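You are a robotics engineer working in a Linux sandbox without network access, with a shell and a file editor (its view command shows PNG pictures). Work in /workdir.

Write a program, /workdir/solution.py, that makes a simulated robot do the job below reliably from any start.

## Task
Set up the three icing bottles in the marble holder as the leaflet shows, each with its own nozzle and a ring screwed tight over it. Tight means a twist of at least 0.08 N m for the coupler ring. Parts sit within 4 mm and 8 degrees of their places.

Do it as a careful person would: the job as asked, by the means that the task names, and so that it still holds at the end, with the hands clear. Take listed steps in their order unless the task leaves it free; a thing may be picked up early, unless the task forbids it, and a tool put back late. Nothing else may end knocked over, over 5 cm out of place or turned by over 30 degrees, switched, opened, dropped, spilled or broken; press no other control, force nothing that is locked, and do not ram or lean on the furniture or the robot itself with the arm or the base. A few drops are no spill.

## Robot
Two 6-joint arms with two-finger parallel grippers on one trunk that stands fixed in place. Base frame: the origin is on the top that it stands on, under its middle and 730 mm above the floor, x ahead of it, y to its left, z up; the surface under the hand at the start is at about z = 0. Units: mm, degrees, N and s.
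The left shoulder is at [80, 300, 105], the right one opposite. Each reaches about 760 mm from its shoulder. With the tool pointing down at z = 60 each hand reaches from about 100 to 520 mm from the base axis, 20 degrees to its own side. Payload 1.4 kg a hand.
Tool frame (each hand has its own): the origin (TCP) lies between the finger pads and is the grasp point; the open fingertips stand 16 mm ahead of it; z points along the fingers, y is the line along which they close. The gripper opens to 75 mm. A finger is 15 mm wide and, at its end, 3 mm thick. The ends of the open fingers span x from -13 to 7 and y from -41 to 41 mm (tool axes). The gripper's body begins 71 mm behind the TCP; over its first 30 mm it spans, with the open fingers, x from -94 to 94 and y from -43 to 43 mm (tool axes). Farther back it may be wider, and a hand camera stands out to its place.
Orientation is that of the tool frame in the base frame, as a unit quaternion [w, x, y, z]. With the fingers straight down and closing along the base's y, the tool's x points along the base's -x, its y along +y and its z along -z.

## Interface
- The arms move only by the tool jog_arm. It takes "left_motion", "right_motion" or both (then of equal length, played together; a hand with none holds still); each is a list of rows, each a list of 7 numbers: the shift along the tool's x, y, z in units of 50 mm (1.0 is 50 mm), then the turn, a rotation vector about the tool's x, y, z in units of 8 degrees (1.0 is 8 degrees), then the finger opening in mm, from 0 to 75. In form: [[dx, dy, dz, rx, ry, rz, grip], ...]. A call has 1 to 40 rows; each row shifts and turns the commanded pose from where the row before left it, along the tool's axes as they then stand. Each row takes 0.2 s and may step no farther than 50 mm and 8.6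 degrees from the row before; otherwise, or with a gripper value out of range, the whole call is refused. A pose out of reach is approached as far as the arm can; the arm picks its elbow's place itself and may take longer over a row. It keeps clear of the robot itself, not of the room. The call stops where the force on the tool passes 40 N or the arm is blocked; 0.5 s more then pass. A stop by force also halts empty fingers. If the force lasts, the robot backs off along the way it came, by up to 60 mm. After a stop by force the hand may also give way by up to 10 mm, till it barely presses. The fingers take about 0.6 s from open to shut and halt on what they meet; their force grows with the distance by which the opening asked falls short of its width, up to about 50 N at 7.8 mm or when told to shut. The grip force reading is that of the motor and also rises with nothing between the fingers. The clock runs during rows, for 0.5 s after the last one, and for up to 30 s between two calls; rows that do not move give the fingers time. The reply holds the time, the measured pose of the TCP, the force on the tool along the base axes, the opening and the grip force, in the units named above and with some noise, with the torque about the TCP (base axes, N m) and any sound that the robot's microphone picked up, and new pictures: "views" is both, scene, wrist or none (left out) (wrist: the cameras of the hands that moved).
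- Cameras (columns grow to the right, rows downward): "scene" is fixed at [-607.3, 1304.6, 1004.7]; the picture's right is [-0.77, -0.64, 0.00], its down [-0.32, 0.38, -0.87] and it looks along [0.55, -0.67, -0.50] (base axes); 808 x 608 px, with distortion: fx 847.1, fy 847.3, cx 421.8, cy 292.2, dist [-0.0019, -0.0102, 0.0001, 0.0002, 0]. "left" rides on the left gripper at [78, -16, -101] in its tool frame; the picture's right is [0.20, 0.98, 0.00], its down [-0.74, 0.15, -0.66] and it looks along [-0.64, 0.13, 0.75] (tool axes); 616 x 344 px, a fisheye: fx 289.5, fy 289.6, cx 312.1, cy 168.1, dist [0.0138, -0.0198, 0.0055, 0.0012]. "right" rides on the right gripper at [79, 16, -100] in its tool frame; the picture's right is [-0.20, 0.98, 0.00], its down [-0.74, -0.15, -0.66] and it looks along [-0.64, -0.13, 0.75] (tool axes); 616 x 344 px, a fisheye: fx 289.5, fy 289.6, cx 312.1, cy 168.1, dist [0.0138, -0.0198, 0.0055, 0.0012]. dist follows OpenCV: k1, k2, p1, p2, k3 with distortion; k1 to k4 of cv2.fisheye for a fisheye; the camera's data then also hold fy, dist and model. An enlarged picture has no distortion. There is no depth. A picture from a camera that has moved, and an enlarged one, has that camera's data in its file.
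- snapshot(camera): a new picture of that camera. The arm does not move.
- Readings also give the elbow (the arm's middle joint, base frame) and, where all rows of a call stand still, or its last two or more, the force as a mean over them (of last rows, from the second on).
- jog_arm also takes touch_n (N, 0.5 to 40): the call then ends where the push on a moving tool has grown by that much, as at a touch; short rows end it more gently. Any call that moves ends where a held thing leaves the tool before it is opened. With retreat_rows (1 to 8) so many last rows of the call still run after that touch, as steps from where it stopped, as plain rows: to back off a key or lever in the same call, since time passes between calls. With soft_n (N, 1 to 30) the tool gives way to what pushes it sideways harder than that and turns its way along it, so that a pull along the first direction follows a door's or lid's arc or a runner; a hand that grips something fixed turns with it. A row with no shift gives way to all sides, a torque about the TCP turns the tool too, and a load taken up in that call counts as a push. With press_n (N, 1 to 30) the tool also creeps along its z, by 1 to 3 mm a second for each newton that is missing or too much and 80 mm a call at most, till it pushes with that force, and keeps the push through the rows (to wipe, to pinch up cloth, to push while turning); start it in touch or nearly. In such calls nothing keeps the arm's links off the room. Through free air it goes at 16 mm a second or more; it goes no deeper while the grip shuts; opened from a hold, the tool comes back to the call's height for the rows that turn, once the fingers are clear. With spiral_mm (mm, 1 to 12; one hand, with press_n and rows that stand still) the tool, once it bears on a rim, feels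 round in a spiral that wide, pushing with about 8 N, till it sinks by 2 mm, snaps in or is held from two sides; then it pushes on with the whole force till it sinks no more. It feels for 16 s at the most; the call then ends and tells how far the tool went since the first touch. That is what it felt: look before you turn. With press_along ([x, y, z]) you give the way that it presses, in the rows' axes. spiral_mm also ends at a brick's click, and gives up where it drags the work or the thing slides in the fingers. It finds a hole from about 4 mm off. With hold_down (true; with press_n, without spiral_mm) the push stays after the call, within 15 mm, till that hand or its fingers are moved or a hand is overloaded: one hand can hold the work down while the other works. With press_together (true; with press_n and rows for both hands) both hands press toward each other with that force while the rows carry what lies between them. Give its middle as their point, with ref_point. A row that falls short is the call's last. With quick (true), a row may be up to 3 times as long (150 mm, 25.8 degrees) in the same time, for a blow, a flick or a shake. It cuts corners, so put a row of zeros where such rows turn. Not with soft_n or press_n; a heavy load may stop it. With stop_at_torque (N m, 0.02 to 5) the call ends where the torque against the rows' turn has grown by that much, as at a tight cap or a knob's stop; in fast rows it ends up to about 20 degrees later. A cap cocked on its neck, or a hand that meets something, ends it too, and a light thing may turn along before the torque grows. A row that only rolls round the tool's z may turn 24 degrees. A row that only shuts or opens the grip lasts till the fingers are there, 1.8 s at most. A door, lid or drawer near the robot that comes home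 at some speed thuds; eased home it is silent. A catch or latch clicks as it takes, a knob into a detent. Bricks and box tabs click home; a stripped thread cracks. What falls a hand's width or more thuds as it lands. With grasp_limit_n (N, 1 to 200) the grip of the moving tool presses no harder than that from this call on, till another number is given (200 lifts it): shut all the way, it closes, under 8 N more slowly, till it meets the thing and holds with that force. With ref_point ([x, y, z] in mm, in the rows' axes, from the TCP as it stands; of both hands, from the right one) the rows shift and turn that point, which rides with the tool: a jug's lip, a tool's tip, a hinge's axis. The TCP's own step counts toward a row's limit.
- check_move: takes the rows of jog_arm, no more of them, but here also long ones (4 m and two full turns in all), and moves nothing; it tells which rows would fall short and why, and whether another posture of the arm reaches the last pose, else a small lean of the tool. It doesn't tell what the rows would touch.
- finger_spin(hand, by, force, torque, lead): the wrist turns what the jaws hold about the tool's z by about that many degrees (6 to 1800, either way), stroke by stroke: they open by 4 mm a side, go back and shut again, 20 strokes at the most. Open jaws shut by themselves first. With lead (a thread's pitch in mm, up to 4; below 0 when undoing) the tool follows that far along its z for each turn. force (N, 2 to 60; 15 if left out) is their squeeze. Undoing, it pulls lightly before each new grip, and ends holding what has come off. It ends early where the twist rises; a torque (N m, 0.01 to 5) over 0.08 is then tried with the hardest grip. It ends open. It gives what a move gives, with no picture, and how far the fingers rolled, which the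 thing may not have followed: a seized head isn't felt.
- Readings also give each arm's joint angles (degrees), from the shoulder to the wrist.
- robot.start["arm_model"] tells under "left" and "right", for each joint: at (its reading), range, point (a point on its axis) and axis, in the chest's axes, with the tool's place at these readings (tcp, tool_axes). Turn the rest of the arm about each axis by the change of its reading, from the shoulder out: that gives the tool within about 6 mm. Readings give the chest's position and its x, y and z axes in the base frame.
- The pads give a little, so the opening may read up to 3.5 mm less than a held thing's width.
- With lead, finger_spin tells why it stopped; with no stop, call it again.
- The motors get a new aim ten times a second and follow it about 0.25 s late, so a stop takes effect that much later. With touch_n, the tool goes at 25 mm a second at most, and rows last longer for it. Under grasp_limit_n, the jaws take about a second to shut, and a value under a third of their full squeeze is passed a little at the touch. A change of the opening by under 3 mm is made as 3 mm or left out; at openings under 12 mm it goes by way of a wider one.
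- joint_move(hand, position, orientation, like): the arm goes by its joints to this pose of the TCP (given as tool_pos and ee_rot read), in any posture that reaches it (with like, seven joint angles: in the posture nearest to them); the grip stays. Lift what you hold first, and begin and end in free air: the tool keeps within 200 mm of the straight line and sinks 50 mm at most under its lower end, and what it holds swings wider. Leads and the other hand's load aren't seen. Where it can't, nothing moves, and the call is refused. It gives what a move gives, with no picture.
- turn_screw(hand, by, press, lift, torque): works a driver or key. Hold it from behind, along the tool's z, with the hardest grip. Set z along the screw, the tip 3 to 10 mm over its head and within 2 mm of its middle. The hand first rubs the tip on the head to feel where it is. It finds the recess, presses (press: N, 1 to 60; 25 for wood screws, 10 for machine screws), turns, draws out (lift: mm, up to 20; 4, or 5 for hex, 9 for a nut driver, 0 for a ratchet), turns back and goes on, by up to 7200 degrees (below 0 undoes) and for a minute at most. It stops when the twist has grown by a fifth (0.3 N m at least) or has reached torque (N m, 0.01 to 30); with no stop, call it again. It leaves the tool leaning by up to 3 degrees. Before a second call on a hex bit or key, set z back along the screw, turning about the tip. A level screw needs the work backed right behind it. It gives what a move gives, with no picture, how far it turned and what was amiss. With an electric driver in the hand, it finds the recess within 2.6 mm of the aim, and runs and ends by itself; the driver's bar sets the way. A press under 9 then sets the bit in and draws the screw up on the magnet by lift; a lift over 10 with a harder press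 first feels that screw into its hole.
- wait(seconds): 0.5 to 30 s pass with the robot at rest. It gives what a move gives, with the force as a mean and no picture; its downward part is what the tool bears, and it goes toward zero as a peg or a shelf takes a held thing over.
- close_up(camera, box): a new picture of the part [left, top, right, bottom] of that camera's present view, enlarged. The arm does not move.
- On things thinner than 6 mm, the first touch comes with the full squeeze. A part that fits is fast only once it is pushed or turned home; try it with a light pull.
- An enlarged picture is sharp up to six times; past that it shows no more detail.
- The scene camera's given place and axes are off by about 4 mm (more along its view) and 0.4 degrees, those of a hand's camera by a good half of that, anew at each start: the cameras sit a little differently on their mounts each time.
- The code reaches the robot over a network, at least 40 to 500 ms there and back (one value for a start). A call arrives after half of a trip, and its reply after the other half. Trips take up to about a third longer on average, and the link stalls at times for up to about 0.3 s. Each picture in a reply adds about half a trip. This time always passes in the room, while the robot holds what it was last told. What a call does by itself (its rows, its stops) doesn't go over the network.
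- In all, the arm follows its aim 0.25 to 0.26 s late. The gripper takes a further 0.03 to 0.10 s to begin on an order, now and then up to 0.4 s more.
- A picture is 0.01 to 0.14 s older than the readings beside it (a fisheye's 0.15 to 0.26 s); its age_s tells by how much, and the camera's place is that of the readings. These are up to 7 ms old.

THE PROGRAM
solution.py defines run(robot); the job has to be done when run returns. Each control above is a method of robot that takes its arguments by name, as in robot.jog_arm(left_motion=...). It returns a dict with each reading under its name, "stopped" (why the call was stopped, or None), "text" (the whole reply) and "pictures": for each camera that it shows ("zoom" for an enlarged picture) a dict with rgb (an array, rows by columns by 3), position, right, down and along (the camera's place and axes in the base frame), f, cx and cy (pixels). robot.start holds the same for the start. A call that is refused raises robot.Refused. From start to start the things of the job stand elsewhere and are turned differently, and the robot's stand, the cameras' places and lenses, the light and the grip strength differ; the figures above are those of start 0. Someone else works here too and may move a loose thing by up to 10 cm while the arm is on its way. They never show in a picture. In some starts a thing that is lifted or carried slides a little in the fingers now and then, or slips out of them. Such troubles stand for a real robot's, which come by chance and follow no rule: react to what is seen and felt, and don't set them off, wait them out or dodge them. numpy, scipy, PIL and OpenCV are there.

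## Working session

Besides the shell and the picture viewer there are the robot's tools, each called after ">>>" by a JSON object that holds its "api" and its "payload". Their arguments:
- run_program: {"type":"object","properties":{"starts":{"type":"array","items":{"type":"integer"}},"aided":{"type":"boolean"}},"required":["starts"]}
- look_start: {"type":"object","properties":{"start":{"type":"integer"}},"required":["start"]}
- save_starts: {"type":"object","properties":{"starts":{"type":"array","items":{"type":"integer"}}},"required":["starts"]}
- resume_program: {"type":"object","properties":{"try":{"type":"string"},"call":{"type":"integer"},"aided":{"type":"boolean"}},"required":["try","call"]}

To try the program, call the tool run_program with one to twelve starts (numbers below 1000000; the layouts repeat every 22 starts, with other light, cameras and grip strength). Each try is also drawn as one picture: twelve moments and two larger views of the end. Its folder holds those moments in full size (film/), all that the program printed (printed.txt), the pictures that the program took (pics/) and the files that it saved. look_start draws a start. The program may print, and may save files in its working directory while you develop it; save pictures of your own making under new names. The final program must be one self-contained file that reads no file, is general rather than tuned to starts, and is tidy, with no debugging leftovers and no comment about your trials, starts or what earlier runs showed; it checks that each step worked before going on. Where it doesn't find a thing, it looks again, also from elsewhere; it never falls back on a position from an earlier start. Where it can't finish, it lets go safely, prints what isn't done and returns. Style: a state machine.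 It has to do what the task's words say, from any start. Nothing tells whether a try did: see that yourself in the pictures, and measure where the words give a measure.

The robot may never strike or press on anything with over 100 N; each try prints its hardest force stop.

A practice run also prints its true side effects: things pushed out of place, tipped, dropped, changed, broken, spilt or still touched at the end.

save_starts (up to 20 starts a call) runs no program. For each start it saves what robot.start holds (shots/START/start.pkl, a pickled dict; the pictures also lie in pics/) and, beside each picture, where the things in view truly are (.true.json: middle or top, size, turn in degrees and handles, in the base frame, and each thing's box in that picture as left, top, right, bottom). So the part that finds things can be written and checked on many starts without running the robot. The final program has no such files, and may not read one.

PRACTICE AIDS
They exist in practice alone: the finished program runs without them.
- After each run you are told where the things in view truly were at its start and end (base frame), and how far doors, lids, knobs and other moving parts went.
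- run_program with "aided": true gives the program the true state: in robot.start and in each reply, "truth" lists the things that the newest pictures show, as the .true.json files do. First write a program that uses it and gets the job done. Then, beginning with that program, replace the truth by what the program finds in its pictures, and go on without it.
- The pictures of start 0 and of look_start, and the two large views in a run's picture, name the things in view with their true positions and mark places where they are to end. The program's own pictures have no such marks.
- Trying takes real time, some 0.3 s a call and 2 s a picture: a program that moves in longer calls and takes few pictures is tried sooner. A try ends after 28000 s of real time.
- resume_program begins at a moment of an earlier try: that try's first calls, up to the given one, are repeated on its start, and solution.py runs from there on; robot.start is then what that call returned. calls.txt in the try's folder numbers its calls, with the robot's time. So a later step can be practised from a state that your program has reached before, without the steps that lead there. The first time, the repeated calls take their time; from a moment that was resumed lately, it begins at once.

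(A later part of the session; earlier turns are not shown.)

```bash
cd /workdir && cat build.sh && ./build.sh final && wc -l solution.py && awk 'length>110' solution.py | head && grep -nE "truth|open\(|pickle|imwrite|np\.save|SEED" solution.py | head; python -m pyflakes solution.py 2>&1 | head; tail -30 solution.py
```

```text
#!/bin/sh
cd /workdir
if [ "$1" = final ]; then cat src/p*.py > solution.py; else cat src/p*.py dev/wrap.py > solution.py; fi
python -m py_compile solution.py
2125 solution.py
python3.13: No module named pyflakes
        arm.follow(arm.line(tool), 6)
        arm.set_grip(min(arm.gap + 25, WIDE_OPEN))
        part.fallen = True
        world.lose(part)
        arm.travel(arm.line(frame(50 * UP) @ tool), 12)
        return self.search

    def give_up(self):
        with suppress(*self.troubles):
            if self.held():
                self.put_down()
        for arm in self.world.arms:
            with suppress(*self.troubles):
                if arm.grip == 0:
                    arm.set_grip(min(arm.gap + 18, WIDE_OPEN))
        return self.finish

    def finish(self):
        for arm in self.world.arms:
            with suppress(*self.troubles):
                self.park(arm)
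        for pocket in POCKET_X:
            count = len(self.world.stack(pocket))
            steps = ["the bottle is not in the holder", "its nozzle is not on", "its ring is not on"][count:]
            if steps or pocket not in self.tight:
                print(f"Not done, {pocket}: " + ", ".join(steps or ["its ring is not tight"]))


def run(robot):
    Job(robot).run()
```

>>> {"api": "run_program", "payload": {"starts": [125,126,127,128,129,130,131,132,133,134,135]}}

```text
start 125: the program ran to its end; ended at 1521 s after 653 calls; force stops 0; side effects: none; picture: runs/035_start125/film.png
truly, at the start (base frame, mm): marble bottle holder middle [566.0, -25.0, 19.0], turned 7.0 degrees; pink icing bottle middle [627.0, 218.0, 56.0], turned 120.0 degrees; silver star nozzle middle [92.0, 63.0, 21.0], turned 127.0 degrees; yellow icing bottle middle [764.0, 201.0, 56.0], turned 30.0 degrees; black round nozzle middle [330.0, 127.0, 21.0], turned -8.0 degrees; green icing bottle middle [759.0, 17.0, 56.0], turned -122.0 degrees; gold fluted nozzle middle [214.0, 77.0, 21.0], turned -139.0 degrees; coupler ring middle [510.0, 277.0, 9.0], turned 7.0 degrees; coupler ring middle [375.0, -72.0, 9.0], turned 12.0 degrees; coupler ring middle [393.0, 92.0, 9.0], turned -4.0 degrees; leaflet middle [628.0, -276.0, 133.0], turned -160.0 degrees
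truly, at the end (base frame, mm): marble bottle holder middle [566.0, -25.0, 19.0], turned 7.0 degrees; pink icing bottle middle [476.0, -33.0, 66.0], turned 4.0 degrees; silver star nozzle middle [477.0, -33.0, 133.0], turned 31.0 degrees; yellow icing bottle middle [566.0, -21.0, 66.0], turned 4.0 degrees; black round nozzle middle [566.0, -22.0, 133.0], turned -48.0 degrees; green icing bottle middle [655.0, -10.0, 66.0], turned -176.0 degrees; gold fluted nozzle middle [655.0, -11.0, 133.0], turned 168.0 degrees; coupler ring middle [476.0, -33.0, 109.0], turned -26.0 degrees; coupler ring middle [566.0, -21.0, 109.0], turned -11.0 degrees; coupler ring middle [655.0, -10.0, 109.0], turned -12.0 degrees
Setback in carry: the left arm was stopped: stopped in row 6 (left hand): the held thing left the tool; the commanded pose is now the measured one
Setback in carry: the left arm was stopped: stopped in row 12 (left hand): the held thing left the tool; the commanded pose is now the measured one
Setback in carry: the holder is not where it was

start 126: the program ran to its end; ended at 1083 s after 435 calls; force stops 0; side effects: none; picture: runs/035_start126/film.png
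truly, at the start (base frame, mm): marble bottle holder middle [396.0, 218.0, 19.0], turned 178.0 degrees; pink icing bottle middle [330.0, 338.0, 56.0], turned -50.0 degrees; silver star nozzle middle [197.0, -131.0, 21.0], turned -175.0 degrees; yellow icing bottle middle [418.0, 330.0, 56.0], turned 169.0 degrees; black round nozzle middle [398.0, -230.0, 21.0], turned 91.0 degrees; green icing bottle middle [515.0, 398.0, 56.0], turned 68.0 degrees; gold fluted nozzle middle [494.0, 58.0, 21.0], turned -90.0 degrees; coupler ring middle [363.0, 69.0, 9.0], turned -176.0 degrees; coupler ring middle [222.0, -8.0, 9.0], turned 96.0 degrees; coupler ring middle [285.0, 48.0, 9.0], turned -27.0 degrees; leaflet middle [696.0, 208.0, 133.0], turned -91.0 degrees
truly, at the end (base frame, mm): marble bottle holder middle [396.0, 218.0, 19.0], turned 178.0 degrees; pink icing bottle middle [486.0, 210.0, 66.0], turned -95.0 degrees; silver star nozzle middle [486.0, 210.0, 133.0], turned -117.0 degrees; yellow icing bottle middle [396.0, 214.0, 66.0], turned 175.0 degrees; black round nozzle middle [396.0, 214.0, 133.0], turned 124.0 degrees; green icing bottle middle [306.0, 217.0, 66.0], turned 85.0 degrees; gold fluted nozzle middle [306.0, 217.0, 133.0], turned -83.0 degrees; coupler ring middle [486.0, 210.0, 109.0], turned -158.0 degrees; coupler ring middle [396.0, 214.0, 109.0], turned 144.0 degrees; coupler ring middle [306.0, 217.0, 109.0], turned -4.0 degrees
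Setback in approach: the ring is not where it was

start 127: the program ran to its end; ended at 2312 s after 796 calls; force stops 0; side effects: none; picture: runs/035_start127/film.png
truly, at the start (base frame, mm): marble bottle holder middle [357.0, 174.0, 19.0], turned -6.0 degrees; pink icing bottle middle [519.0, 267.0, 56.0], turned 6.0 degrees; silver star nozzle middle [272.0, -49.0, 21.0], turned 100.0 degrees; yellow icing bottle middle [670.0, 201.0, 56.0], turned -107.0 degrees; black round nozzle middle [21.0, -117.0, 21.0], turned -48.0 degrees; green icing bottle middle [653.0, 419.0, 56.0], turned -132.0 degrees; gold fluted nozzle middle [171.0, -93.0, 21.0], turned -10.0 degrees; coupler ring middle [213.0, -343.0, 9.0], turned 106.0 degrees; coupler ring middle [334.0, -85.0, 9.0], turned 152.0 degrees; coupler ring middle [154.0, -191.0, 9.0], turned -108.0 degrees; leaflet middle [583.0, -97.0, 133.0], turned -132.0 degrees
truly, at the end (base frame, mm): marble bottle holder middle [357.0, 174.0, 19.0], turned -6.0 degrees; pink icing bottle middle [267.0, 188.0, 66.0], turned -7.0 degrees; silver star nozzle middle [266.0, 187.0, 133.0], turned 129.0 degrees; yellow icing bottle middle [357.0, 178.0, 66.0], turned -100.0 degrees; black round nozzle middle [357.0, 178.0, 133.0], turned 50.0 degrees; green icing bottle middle [447.0, 168.0, 66.0], turned 170.0 degrees; gold fluted nozzle middle [446.0, 168.0, 133.0], turned 36.0 degrees; coupler ring middle [357.0, 178.0, 109.0], turned 169.0 degrees; coupler ring middle [447.0, 168.0, 109.0], turned -175.0 degrees; coupler ring middle [78.0, -251.0, 9.0], turned -97.0 degrees
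Setback in approach: the ring is not where it was
Setback in search: not found: ring
Setback in search: not found: ring
Setback in search: not found: ring
Setback in search: not found: ring
Setback in search: not found: ring
Setback in search: not found: 
Setback in choose: no hand can bring the ring to its place
Setback in choose: no hand can bring the ring to its place
Setback in choose: no hand can bring the ring to its place
Setback in choose: no hand can bring the ring to its place
Setback in choose: no hand can bring the ring to its place
Setback in choose: no hand can bring the ring to its place
Setback in choose: no hand can bring the ring to its place
Setback in choose: no hand can bring the ring to its place
Setback in choose: no hand can bring the ring to its place
Setback in choose: no hand can bring the ring to its place
Setback in choose: no hand can bring the ring to its place
Setback in choose: no hand can bring the ring to its place
Setback in choose: no hand can bring the ring to its place
Setback in choose: no hand can bring the ring to its place
Setback in choose: no hand can bring the ring to its place
Setback in choose: no hand can bring the ring to its place
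Not done, pink: its ring is not on

start 128: the program ran to its end; ended at 820 s after 350 calls; force stops 0; side effects: none; picture: runs/035_start128/film.png
truly, at the start (base frame, mm): marble bottle holder middle [377.0, 233.0, 19.0], turned -98.0 degrees; pink icing bottle middle [263.0, 477.0, 56.0], turned 165.0 degrees; silver star nozzle middle [441.0, -236.0, 21.0], turned 164.0 degrees; yellow icing bottle middle [507.0, 515.0, 56.0], turned 135.0 degrees; black round nozzle middle [400.0, 41.0, 21.0], turned 11.0 degrees; green icing bottle middle [488.0, 189.0, 56.0], turned -163.0 degrees; gold fluted nozzle middle [526.0, -170.0, 21.0], turned -151.0 degrees; coupler ring middle [223.0, 9.0, 9.0], turned 7.0 degrees; coupler ring middle [357.0, -49.0, 9.0], turned -170.0 degrees; coupler ring middle [533.0, 43.0, 9.0], turned 118.0 degrees; leaflet middle [708.0, 315.0, 133.0], turned -95.0 degrees
truly, at the end (base frame, mm): marble bottle holder middle [377.0, 233.0, 19.0], turned -98.0 degrees; pink icing bottle middle [394.0, 322.0, 66.0], turned 79.0 degrees; silver star nozzle middle [394.0, 322.0, 133.0], turned -144.0 degrees; yellow icing bottle middle [381.0, 233.0, 66.0], turned 79.0 degrees; black round nozzle middle [381.0, 233.0, 133.0], turned 36.0 degrees; green icing bottle middle [369.0, 144.0, 66.0], turned 169.0 degrees; gold fluted nozzle middle [369.0, 144.0, 133.0], turned -102.0 degrees; coupler ring middle [394.0, 322.0, 109.0], turned 78.0 degrees; coupler ring middle [369.0, 144.0, 109.0], turned -147.0 degrees; coupler ring middle [381.0, 233.0, 109.0], turned 139.0 degrees

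start 129: the program ran to its end; ended at 914 s after 417 calls; force stops 0; side effects: none; picture: runs/035_start129/film.png
truly, at the start (base frame, mm): marble bottle holder middle [513.0, 95.0, 19.0], turned 45.0 degrees; pink icing bottle middle [489.0, 358.0, 56.0], turned -101.0 degrees; silver star nozzle middle [289.0, -114.0, 21.0], turned -80.0 degrees; yellow icing bottle middle [535.0, 258.0, 56.0], turned -5.0 degrees; black round nozzle middle [379.0, 201.0, 21.0], turned 97.0 degrees; green icing bottle middle [784.0, 366.0, 56.0], turned -8.0 degrees; gold fluted nozzle middle [254.0, -178.0, 21.0], turned 99.0 degrees; coupler ring middle [239.0, -59.0, 9.0], turned -74.0 degrees; coupler ring middle [143.0, -140.0, 9.0], turned -8.0 degrees; leaflet middle [610.0, -102.0, 133.0], turned -139.0 degrees
truly, at the end (base frame, mm): marble bottle holder middle [513.0, 95.0, 19.0], turned 45.0 degrees; pink icing bottle middle [446.0, 34.0, 66.0], turned -138.0 degrees; silver star nozzle middle [447.0, 34.0, 133.0], turned -58.0 degrees; yellow icing bottle middle [510.0, 98.0, 66.0], turned -48.0 degrees; black round nozzle middle [510.0, 98.0, 133.0], turned 69.0 degrees; green icing bottle middle [573.0, 162.0, 66.0], turned -48.0 degrees; gold fluted nozzle middle [573.0, 162.0, 133.0], turned 151.0 degrees; coupler ring middle [573.0, 162.0, 109.0], turned -33.0 degrees; coupler ring middle [446.0, 34.0, 109.0], turned 42.0 degrees; coupler ring middle [510.0, 98.0, 109.0], turned -63.0 degrees

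start 130: the program ran to its end; ended at 1185 s after 512 calls; force stops 0; side effects: none; picture: runs/035_start130/film.png
truly, at the start (base frame, mm): marble bottle holder middle [327.0, 210.0, 19.0], turned -60.0 degrees; pink icing bottle middle [479.0, 433.0, 56.0], turned 22.0 degrees; silver star nozzle middle [404.0, -227.0, 21.0], turned -40.0 degrees; yellow icing bottle middle [408.0, 577.0, 56.0], turned -72.0 degrees; black round nozzle middle [397.0, 34.0, 21.0], turned 91.0 degrees; green icing bottle middle [384.0, 655.0, 56.0], turned -95.0 degrees; gold fluted nozzle middle [512.0, -174.0, 21.0], turned 128.0 degrees; coupler ring middle [440.0, -54.0, 9.0], turned 126.0 degrees; coupler ring middle [521.0, -18.0, 9.0], turned -21.0 degrees; coupler ring middle [260.0, 1.0, 9.0], turned 112.0 degrees
truly, at the end (base frame, mm): marble bottle holder middle [327.0, 210.0, 19.0], turned -60.0 degrees; pink icing bottle middle [286.0, 290.0, 66.0], turned 27.0 degrees; silver star nozzle middle [286.0, 290.0, 133.0], turned 10.0 degrees; yellow icing bottle middle [331.0, 212.0, 66.0], turned -63.0 degrees; black round nozzle middle [331.0, 211.0, 133.0], turned 121.0 degrees; green icing bottle middle [376.0, 134.0, 66.0], turned 117.0 degrees; gold fluted nozzle middle [375.0, 134.0, 133.0], turned 159.0 degrees; coupler ring middle [331.0, 212.0, 109.0], turned 146.0 degrees; coupler ring middle [286.0, 290.0, 109.0], turned 10.0 degrees; coupler ring middle [376.0, 134.0, 109.0], turned 132.0 degrees
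Setback in carry: the left arm was stopped: stopped in row 9 (left hand): the held thing left the tool; the commanded pose is now the measured one
Setback in grasp: the left arm was stopped: stopped in row 6 (left hand): the held thing left the tool; the commanded pose is now the measured one
Setback in carry: the left arm was stopped: stopped in row 8 (left hand): the held thing left the tool; the commanded pose is now the measured one
Setback in carry: the left arm was stopped: stopped in row 7 (left hand): the held thing left the tool; the commanded pose is now the measured one

start 131: the program ran to its end; ended at 1060 s after 439 calls; force stops 0; side effects: none; picture: runs/035_start131/film.png
truly, at the start (base frame, mm): marble bottle holder middle [412.0, -24.0, 19.0], turned -179.0 degrees; pink icing bottle middle [657.0, -99.0, 56.0], turned -100.0 degrees; silver star nozzle middle [293.0, 124.0, 21.0], turned 156.0 degrees; yellow icing bottle middle [783.0, -98.0, 56.0], turned 81.0 degrees; black round nozzle middle [382.0, 127.0, 21.0], turned 22.0 degrees; green icing bottle middle [492.0, -155.0, 56.0], turned -78.0 degrees; gold fluted nozzle middle [224.0, -130.0, 21.0], turned -153.0 degrees; coupler ring middle [177.0, 159.0, 9.0], turned 108.0 degrees; coupler ring middle [316.0, -160.0, 9.0], turned 7.0 degrees; coupler ring middle [68.0, -159.0, 9.0], turned 169.0 degrees; leaflet middle [529.0, -326.0, 133.0], turned -172.0 degrees
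truly, at the end (base frame, mm): marble bottle holder middle [412.0, -24.0, 19.0], turned -179.0 degrees; pink icing bottle middle [502.0, -26.0, 66.0], turned -92.0 degrees; silver star nozzle middle [502.0, -26.0, 133.0], turned 121.0 degrees; yellow icing bottle middle [412.0, -28.0, 66.0], turned 89.0 degrees; black round nozzle middle [412.0, -28.0, 133.0], turned -2.0 degrees; green icing bottle middle [322.0, -30.0, 66.0], turned -92.0 degrees; gold fluted nozzle middle [323.0, -30.0, 133.0], turned -135.0 degrees; coupler ring middle [502.0, -26.0, 109.0], turned 59.0 degrees; coupler ring middle [412.0, -28.0, 109.0], turned 14.0 degrees; coupler ring middle [322.0, -30.0, 109.0], turned -123.0 degrees; leaflet middle [529.0, -326.0, 133.0], turned -172.0 degrees
Setback in grasp: the right arm was stopped: stopped in row 6 (right hand): the held thing left the tool; the commanded pose is now the measured one

start 132: the program ran to its end; ended at 922 s after 362 calls; force stops 0; side effects: none; picture: runs/035_start132/film.png
truly, at the start (base frame, mm): marble bottle holder middle [402.0, 199.0, 19.0], turned 83.0 degrees; pink icing bottle middle [437.0, 427.0, 56.0], turned 89.0 degrees; silver star nozzle middle [179.0, 89.0, 21.0], turned -159.0 degrees; yellow icing bottle middle [308.0, 479.0, 56.0], turned 177.0 degrees; black round nozzle middle [360.0, -147.0, 21.0], turned 172.0 degrees; green icing bottle middle [519.0, 168.0, 56.0], turned -110.0 degrees; gold fluted nozzle middle [352.0, -212.0, 21.0], turned -168.0 degrees; coupler ring middle [537.0, 255.0, 9.0], turned 123.0 degrees; coupler ring middle [593.0, -68.0, 9.0], turned 19.0 degrees; coupler ring middle [312.0, -2.0, 9.0], turned -138.0 degrees; leaflet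 middle [737.0, 292.0, 133.0], turned -89.0 degrees
truly, at the end (base frame, mm): marble bottle holder middle [402.0, 199.0, 19.0], turned 83.0 degrees; pink icing bottle middle [387.0, 110.0, 66.0], turned 79.0 degrees; silver star nozzle middle [387.0, 110.0, 133.0], turned -129.0 degrees; yellow icing bottle middle [398.0, 199.0, 66.0], turned 169.0 degrees; black round nozzle middle [398.0, 199.0, 133.0], turned -159.0 degrees; green icing bottle middle [409.0, 289.0, 66.0], turned -100.0 degrees; gold fluted nozzle middle [409.0, 288.0, 133.0], turned -118.0 degrees; coupler ring middle [398.0, 199.0, 109.0], turned 154.0 degrees; coupler ring middle [409.0, 289.0, 109.0], turned 35.0 degrees; coupler ring middle [387.0, 110.0, 109.0], turned -115.0 degrees

start 133: the program ran to its end; ended at 925 s after 374 calls; force stops 0; side effects: none; picture: runs/035_start133/film.png
truly, at the start (base frame, mm): marble bottle holder middle [355.0, 266.0, 19.0], turned -76.0 degrees; pink icing bottle middle [309.0, 466.0, 56.0], turned -125.0 degrees; silver star nozzle middle [266.0, -126.0, 21.0], turned 152.0 degrees; yellow icing bottle middle [581.0, 401.0, 56.0], turned -81.0 degrees; black round nozzle middle [421.0, -263.0, 21.0], turned 7.0 degrees; green icing bottle middle [515.0, 141.0, 56.0], turned -154.0 degrees; gold fluted nozzle middle [325.0, 24.0, 21.0], turned -12.0 degrees; coupler ring middle [571.0, -296.0, 9.0], turned -169.0 degrees; coupler ring middle [511.0, -86.0, 9.0], turned 136.0 degrees; coupler ring middle [441.0, -77.0, 9.0], turned -177.0 degrees; leaflet middle [685.0, 13.0, 133.0], turned -86.0 degrees
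truly, at the end (base frame, mm): marble bottle holder middle [355.0, 266.0, 19.0], turned -76.0 degrees; pink icing bottle middle [337.0, 354.0, 66.0], turned -170.0 degrees; silver star nozzle middle [338.0, 355.0, 133.0], turned -128.0 degrees; yellow icing bottle middle [358.0, 267.0, 66.0], turned -80.0 degrees; black round nozzle middle [359.0, 267.0, 133.0], turned 56.0 degrees; green icing bottle middle [380.0, 179.0, 66.0], turned -80.0 degrees; gold fluted nozzle middle [380.0, 179.0, 133.0], turned 18.0 degrees; coupler ring middle [337.0, 354.0, 109.0], turned -61.0 degrees; coupler ring middle [358.0, 267.0, 109.0], turned 175.0 degrees; coupler ring middle [380.0, 179.0, 109.0], turned -153.0 degrees

start 134: the program ran to its end; ended at 1170 s after 430 calls; force stops 0; side effects: none; picture: runs/035_start134/film.png
truly, at the start (base frame, mm): marble bottle holder middle [340.0, 176.0, 19.0], turned 130.0 degrees; pink icing bottle middle [581.0, 294.0, 56.0], turned -16.0 degrees; silver star nozzle middle [135.0, -99.0, 21.0], turned -97.0 degrees; yellow icing bottle middle [521.0, 402.0, 56.0], turned 62.0 degrees; black round nozzle middle [247.0, 52.0, 21.0], turned -164.0 degrees; green icing bottle middle [751.0, 213.0, 56.0], turned 179.0 degrees; gold fluted nozzle middle [238.0, -64.0, 21.0], turned 52.0 degrees; coupler ring middle [350.0, 0.0, 9.0], turned 155.0 degrees; coupler ring middle [172.0, -54.0, 9.0], turned 114.0 degrees; coupler ring middle [350.0, -139.0, 9.0], turned 63.0 degrees; leaflet middle [506.0, -208.0, 133.0], turned -136.0 degrees
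truly, at the end (base frame, mm): marble bottle holder middle [340.0, 176.0, 19.0], turned 130.0 degrees; pink icing bottle middle [395.0, 104.0, 66.0], turned -53.0 degrees; silver star nozzle middle [394.0, 104.0, 133.0], turned 130.0 degrees; yellow icing bottle middle [337.0, 173.0, 66.0], turned 37.0 degrees; black round nozzle middle [337.0, 173.0, 133.0], turned -136.0 degrees; green icing bottle middle [278.0, 242.0, 66.0], turned 127.0 degrees; gold fluted nozzle middle [278.0, 242.0, 133.0], turned 85.0 degrees; coupler ring middle [337.0, 173.0, 109.0], turned 173.0 degrees; coupler ring middle [395.0, 104.0, 109.0], turned 142.0 degrees; coupler ring middle [278.0, 242.0, 109.0], turned 113.0 degrees; leaflet middle [506.0, -208.0, 133.0], turned -136.0 degrees
Setback in insert: the silver nozzle does not go down
Setback in verify: the silver nozzle does not sit in its place

start 135: the program ran to its end; ended at 897 s after 370 calls; force stops 0; side effects: none; picture: runs/035_start135/film.png
truly, at the start (base frame, mm): marble bottle holder middle [298.0, 51.0, 19.0], turned -43.0 degrees; pink icing bottle middle [641.0, 208.0, 56.0], turned -136.0 degrees; silver star nozzle middle [128.0, 72.0, 21.0], turned -74.0 degrees; yellow icing bottle middle [434.0, 219.0, 56.0], turned 139.0 degrees; black round nozzle middle [182.0, 45.0, 21.0], turned -53.0 degrees; green icing bottle middle [476.0, 113.0, 56.0], turned 131.0 degrees; gold fluted nozzle middle [331.0, -150.0, 21.0], turned 138.0 degrees; coupler ring middle [88.0, -39.0, 9.0], turned 179.0 degrees; coupler ring middle [229.0, -133.0, 9.0], turned -119.0 degrees; coupler ring middle [244.0, -57.0, 9.0], turned -132.0 degrees; leaflet middle [602.0, -66.0, 133.0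], turned -142.0 degrees
truly, at the end (base frame, mm): marble bottle holder middle [298.0, 51.0, 19.0], turned -43.0 degrees; pink icing bottle middle [235.0, 116.0, 66.0], turned -136.0 degrees; silver star nozzle middle [235.0, 115.0, 133.0], turned -95.0 degrees; yellow icing bottle middle [301.0, 54.0, 66.0], turned 134.0 degrees; black round nozzle middle [301.0, 54.0, 133.0], turned -62.0 degrees; green icing bottle middle [367.0, -7.0, 66.0], turned 135.0 degrees; gold fluted nozzle middle [366.0, -7.0, 133.0], turned 180.0 degrees; coupler ring middle [235.0, 116.0, 109.0], turned 90.0 degrees; coupler ring middle [367.0, -7.0, 109.0], turned -122.0 degrees; coupler ring middle [301.0, 54.0, 109.0], turned -106.0 degrees
```

View /workdir/runs/035_start127/film.png

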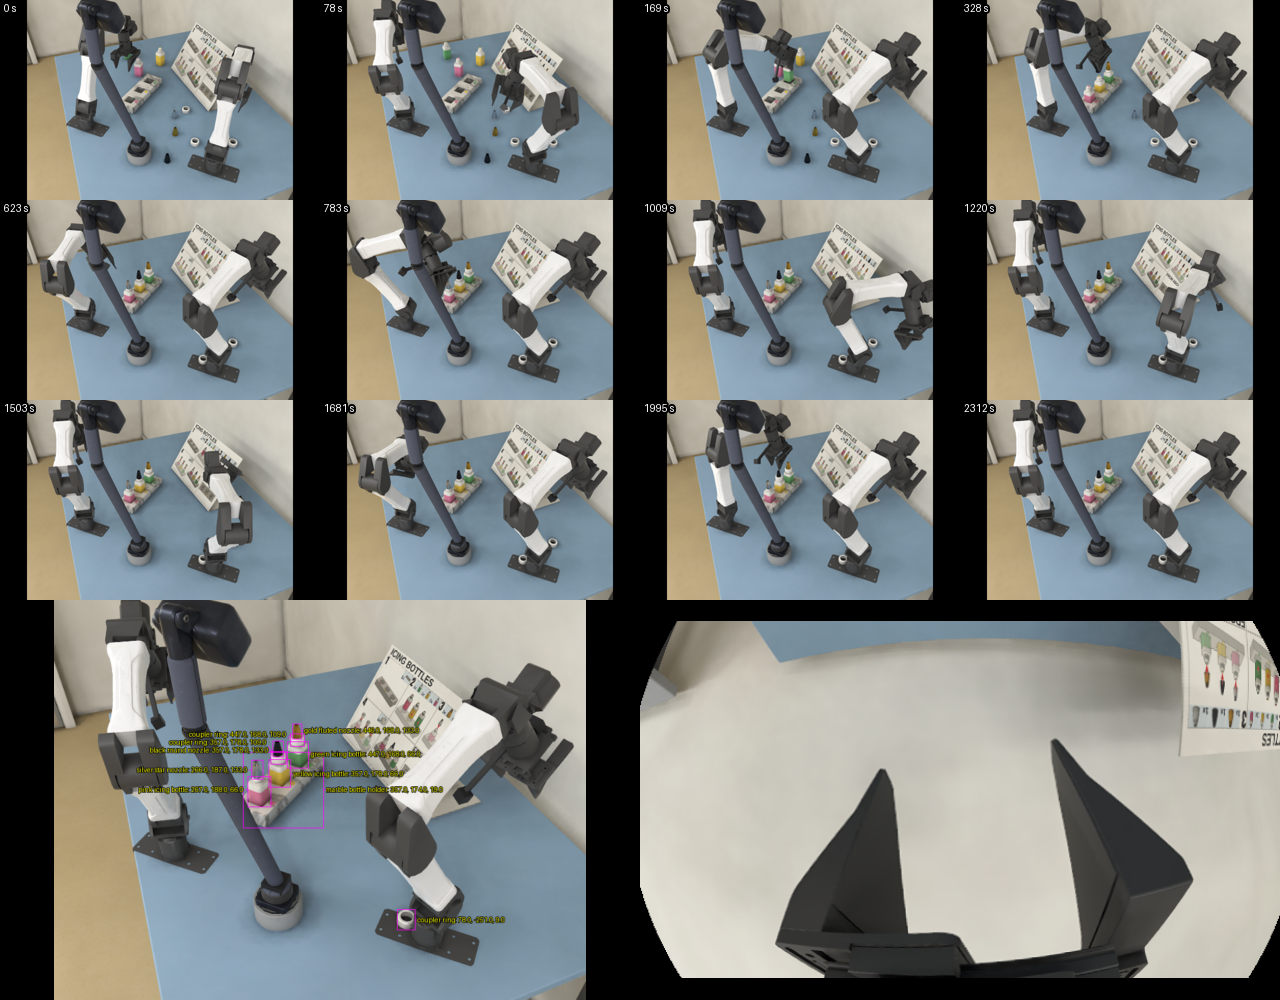

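```bash
cd /workdir && cp solution.py dev/final_035.py && wc -l src/*.py && ls runs/035_start127 && ls runs/035_start127/pics | wc -l && grep -nE "^(class |def |    def )" solution.py | sed -n '1,260p' | awk '{printf "%s | ", $0}' | sed 's/    def //g' | cut -c1-9000
```

```text
    98 src/p1_base.py
   242 src/p2_shapes.py
   291 src/p3_vision.py
    99 src/p4_kinematics.py
    82 src/p5_belief.py
   143 src/p6_arm.py
   327 src/p7_planning.py
   338 src/p8_world.py
   505 src/p9_job.py
  2125 total
calls.txt
film
film.png
pics
printed.txt
solution.py
646
36:def turn(axis, angle): | 47:def frame(place=(0, 0, 0), rot=np.eye(3)): | 54:def turned(axis, angle): | 58:def apply(pose, points): | 62:def nudged(pose, step): | 67:def offset(pose, other): | 73:def unit(vectors): | 78:def heading(pose): | 82:def lean(pose): | 86:def centred(pose, point, place): | 91:def doubt(mm, degrees, lever=np.zeros(3)): | 110:def circle(radius, z, middle=(0, 0), count=24): | 116:def lathe(*profile): | 120:def rounded_square(half, radius, z): | 125:def corners(xs, ys, zs): | 129:def edge_samples(start, end, outward, face, other_face, paint, spacing): | 139:def printed_circle(radius, z, paint, middle=(0, 0), face=UP): | 145:class Solid: | 148:__init__(self, points, paint): | 153:edges(self, spacing): | 163:hides(self, eye, points, margin): | 174:class Block: | 181:upright(half_x, half_y, low, high, rounding=0.0, at=(0, 0)): | 186:post(radius, low, high, at=(0, 0)): | 189:moved(self, pose): | 192:distance(self, points): | 200:class Shape: | 203:__init__(self, solids, lines=(), spacing=2.0, blocks=(), spots=()): | 214:outline(self, pose, eye): | 225:hides(self, pose, eye, points, margin): | 236:class MirrorNozzle(Shape): | 239:outline(self, pose, eye): | 263:def bottle_shape(paint): | 274:def nozzle_shape(paint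): | 281:def ring_shape(): | 288:def holder_shape(): | 304:def leaflet_shape(): | 316:def finger_shape(side): | 348:def sample(image, pixels): | 354:def blur(image, sigma): | 358:def reported_pose(picture): | 363:class View: | 366:__init__(self, camera, picture, lens=np.eye(4), scale=1.0): | 379:locate(self, camera_pose, shapes=(), balls=np.zeros((0, 4))): | 383:project(self, points): | 395:pixel_size(self, point): | 398:resolves(self, shape, point): | 401:within(self, pixels, border=4): | 405:sees(self, points, others): | 415:edge_strength(self, pixels, normals, contrast, sigma): | 429:mask(self, paint): | 454:plan(self, image, z): | 460:uncovered(self, others): | 474:class Sighting: | 483:class Outline: | 486:__init__(self, view, shape, pose, others, most=400): | 504:across(self, distances): | 507:match(self, strength): | 511:def rough_poses(view, shape, guess, spread, others, keep): | 542:def refine(view, shape, pose, guess, spread, others): | 570:def measure(view, shape, guess, spread, others=(), keep=3): | 578:def paint_share(view, shape, pose, others): | 588:def table_share(view, shape, pose, clear): | 599:def peaks(plan, size, floor, most): | 608:def spot_poses(view, shape, slack): | 659:def foot(side): | 663:def parked(side): | 667:def camera_mount(side): | 672:def joints_of(side, degrees): | 678:def link_poses(side, joints): | 688:def tool_pose(side, joints): | 692:def solve_joints(side, pose): | 711:def hand_balls(side, gap): | 716:def place_balls(pose, balls): | 721:def link_balls(poses): | 726:def arm_balls(side, joints, gap): | 737:class Belief: | 740:__init__(self): | 743:update(self, levers, spread, surprise, information): | 754:class Unknown: | 757:__init__(self, belief, value, spread): | 763:reset(self, value, spread, keep=0.0): | 770:class Body(Unknown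): | 773:__init__(self, belief, value, spread, carrier=None): | 778:pose(self): | 781:levers(self, point): | 790:class Thing(Body): | 791:__init__(self, belief, name, shape): | 801:found(self): | 805:middle(self): | 808:put(self, value, spread, carrier=None, trust=KNOWN): | 815:class Setback(Exception): | 819:class Arm: | 822:__init__(self, robot, name, belief): | 833:read(self, reply): | 840:sensed(self, what): | 844:gap(self): | 848:error(self): | 852:joints(self): | 856:pose(self): | 859:levers(self, point): | 867:forget_play(self): | 873:solve(self, poses, pivots, most, step=4 * DEG): | 887:jog(self, aims, **options): | 902:paced(self, path, pace): | 912:follow(self, path, pace, **options): | 923:travel(self, path, pace=32): | 932:line(self, target, pivot=PINCH): | 942:settle(self, target, pivot=PINCH, within=1.2): | 951:set_grip(self, opening, force=200): | 972:class Grip: | 980:def grips(height, width, opening, force, tilts, arounds=(0,), cost=0.0, shallow=0.0): | 987:def drag_grips(height, opening): | 1012:def exposure(points, edges, room=EDGE_ROOM): | 1017:class Room: | 1020:__init__(self, arm, blocks, gap, load, table_edges): | 1028:clearance(self, joints, wider=0.0): | 1051:height(self, joints): | 1055:edge_risk(self, joints): | 1064:passable(self, start, end, height=-np.inf): | 1071:exits(self, joints): | 1087:route(self, goal): | 1098:rate(self, poses, pivots, most, openings): | 1112:class Visit: | 1120:tool(self, part_pose, share=0.0): | 1124:def visits(room, pose, choices, symmetry, entry=None): | 1148:def cheapest(options): | 1153:class Transfer: | 1162:def plan_transfer(world, part, pocket, hold=None, set_down=False): | 1168:best_visits(pose, entry=None, left_out=()): | 1172:link(picks, places, target, further=0.0, into=None): | 1194:def drag_place(part,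 way): | 1199:def plan_drag(world, part): | 1201:room_along(way): | 1218:def plan_laying(world, part): | 1234:class Strokes: | 1242:def plan_strokes(world, ring): | 1264:def viewpoint(world, arm, points, distance): | 1294:def resting(mm, degrees, askew=0.0, lever=np.zeros(3)): | 1299:class World: | 1302:__init__(self, robot): | 1317:stack(self, pocket): | 1320:complete(self, pocket): | 1323:base(self, kind, pocket): | 1329:seat(self, kind, pocket): | 1333:lose(self, thing): | 1344:distrust(thing): | 1348:miss(self, thing): | 1356:at_seat(self, part, pocket): | 1359:next_parts(self, pocket): | 1366:adopt(self, part, pocket): | 1377:others(self, *left_out): | 1381:blocks(self, *left_out): | 1384:room(self, arm, gap, left_out=()): | 1389:bare_places(self): | 1393:table_edges(self): | 1398:free_spots(self, part): | 1422:locate(self, view): | 1434:hand_view(self, arm): | 1439:scene_view(self): | 1442:close_view(self, point, radius): | 1458:prior(self, view, thing): | 1466:sight(self, view, thing, others): | 1474:accept(self, view, thing, sighting): | 1479:observe(self, view, thing, telling=WELL_SHOWN): | 1496:find_mount(self, view, arm): | 1506:rests(self, thing): | 1518:guesses(self, view, thing): | 1534:patches(self, view, thing, floor, height): | 1547:possible(self, places, height, *left_out): | 1555:rivals(self, thing, pose): | 1561:convincing(self, view, thing, sighting): | 1573:discover(self, view, thing): | 1595:study(self, view): | 1611:unsearched(self, last_pose, spread): | 1634:def in_fingers(pose, loose=1.0): | 1643:class Job: | 1646:__init__(self, robot): | 1658:run(self): | 1670:go(self, arm, joints): | 1676:go_to(self, arm, pose, pivot=PINCH): | 1682:park(self, arm): | 1686:look_at(self, points, distance, arms=None): | 1696:unsure(self): | 1700:held(self): | 1705:raise_hands(self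): | 1711:survey(self): | 1721:calibrate(self): | 1731:search(self): | 1755:choose(self): | 1786:drag_clear(self): | 1804:replan(self): | 1816:approach(self): | 1832:check_hold(self): | 1837:measure_hold(self): | 1847:find_in_fingers(self, view, part): | 1860:grasp(self): | 1870:over_target(self, height): | 1878:check_seat(self, view): | 1887:carry(self): | 1892:insert(self): | 1908:lower(self, height, retries): | 1936:held_height(self): | 1940:release(self): | 1953:shows_seated(self, part, arm): | 1967:verify(self): | 1976:ring(self): | 1979:engage(self): | 1989:swing(self, start, end): | 1998:stroke(self, angle, start, end, **options): | 2018:let_go_of_ring(self, angle): | 2028:tighten(self): | 2044:unscrew(self): | 2056:still_holds(self, arm): | 2069:recover(self): | 2085:inspect(self): | 2091:put_down(self): | 2103:give_up(self): | 2113:finish(self): | 2124:def run(robot): | 
```

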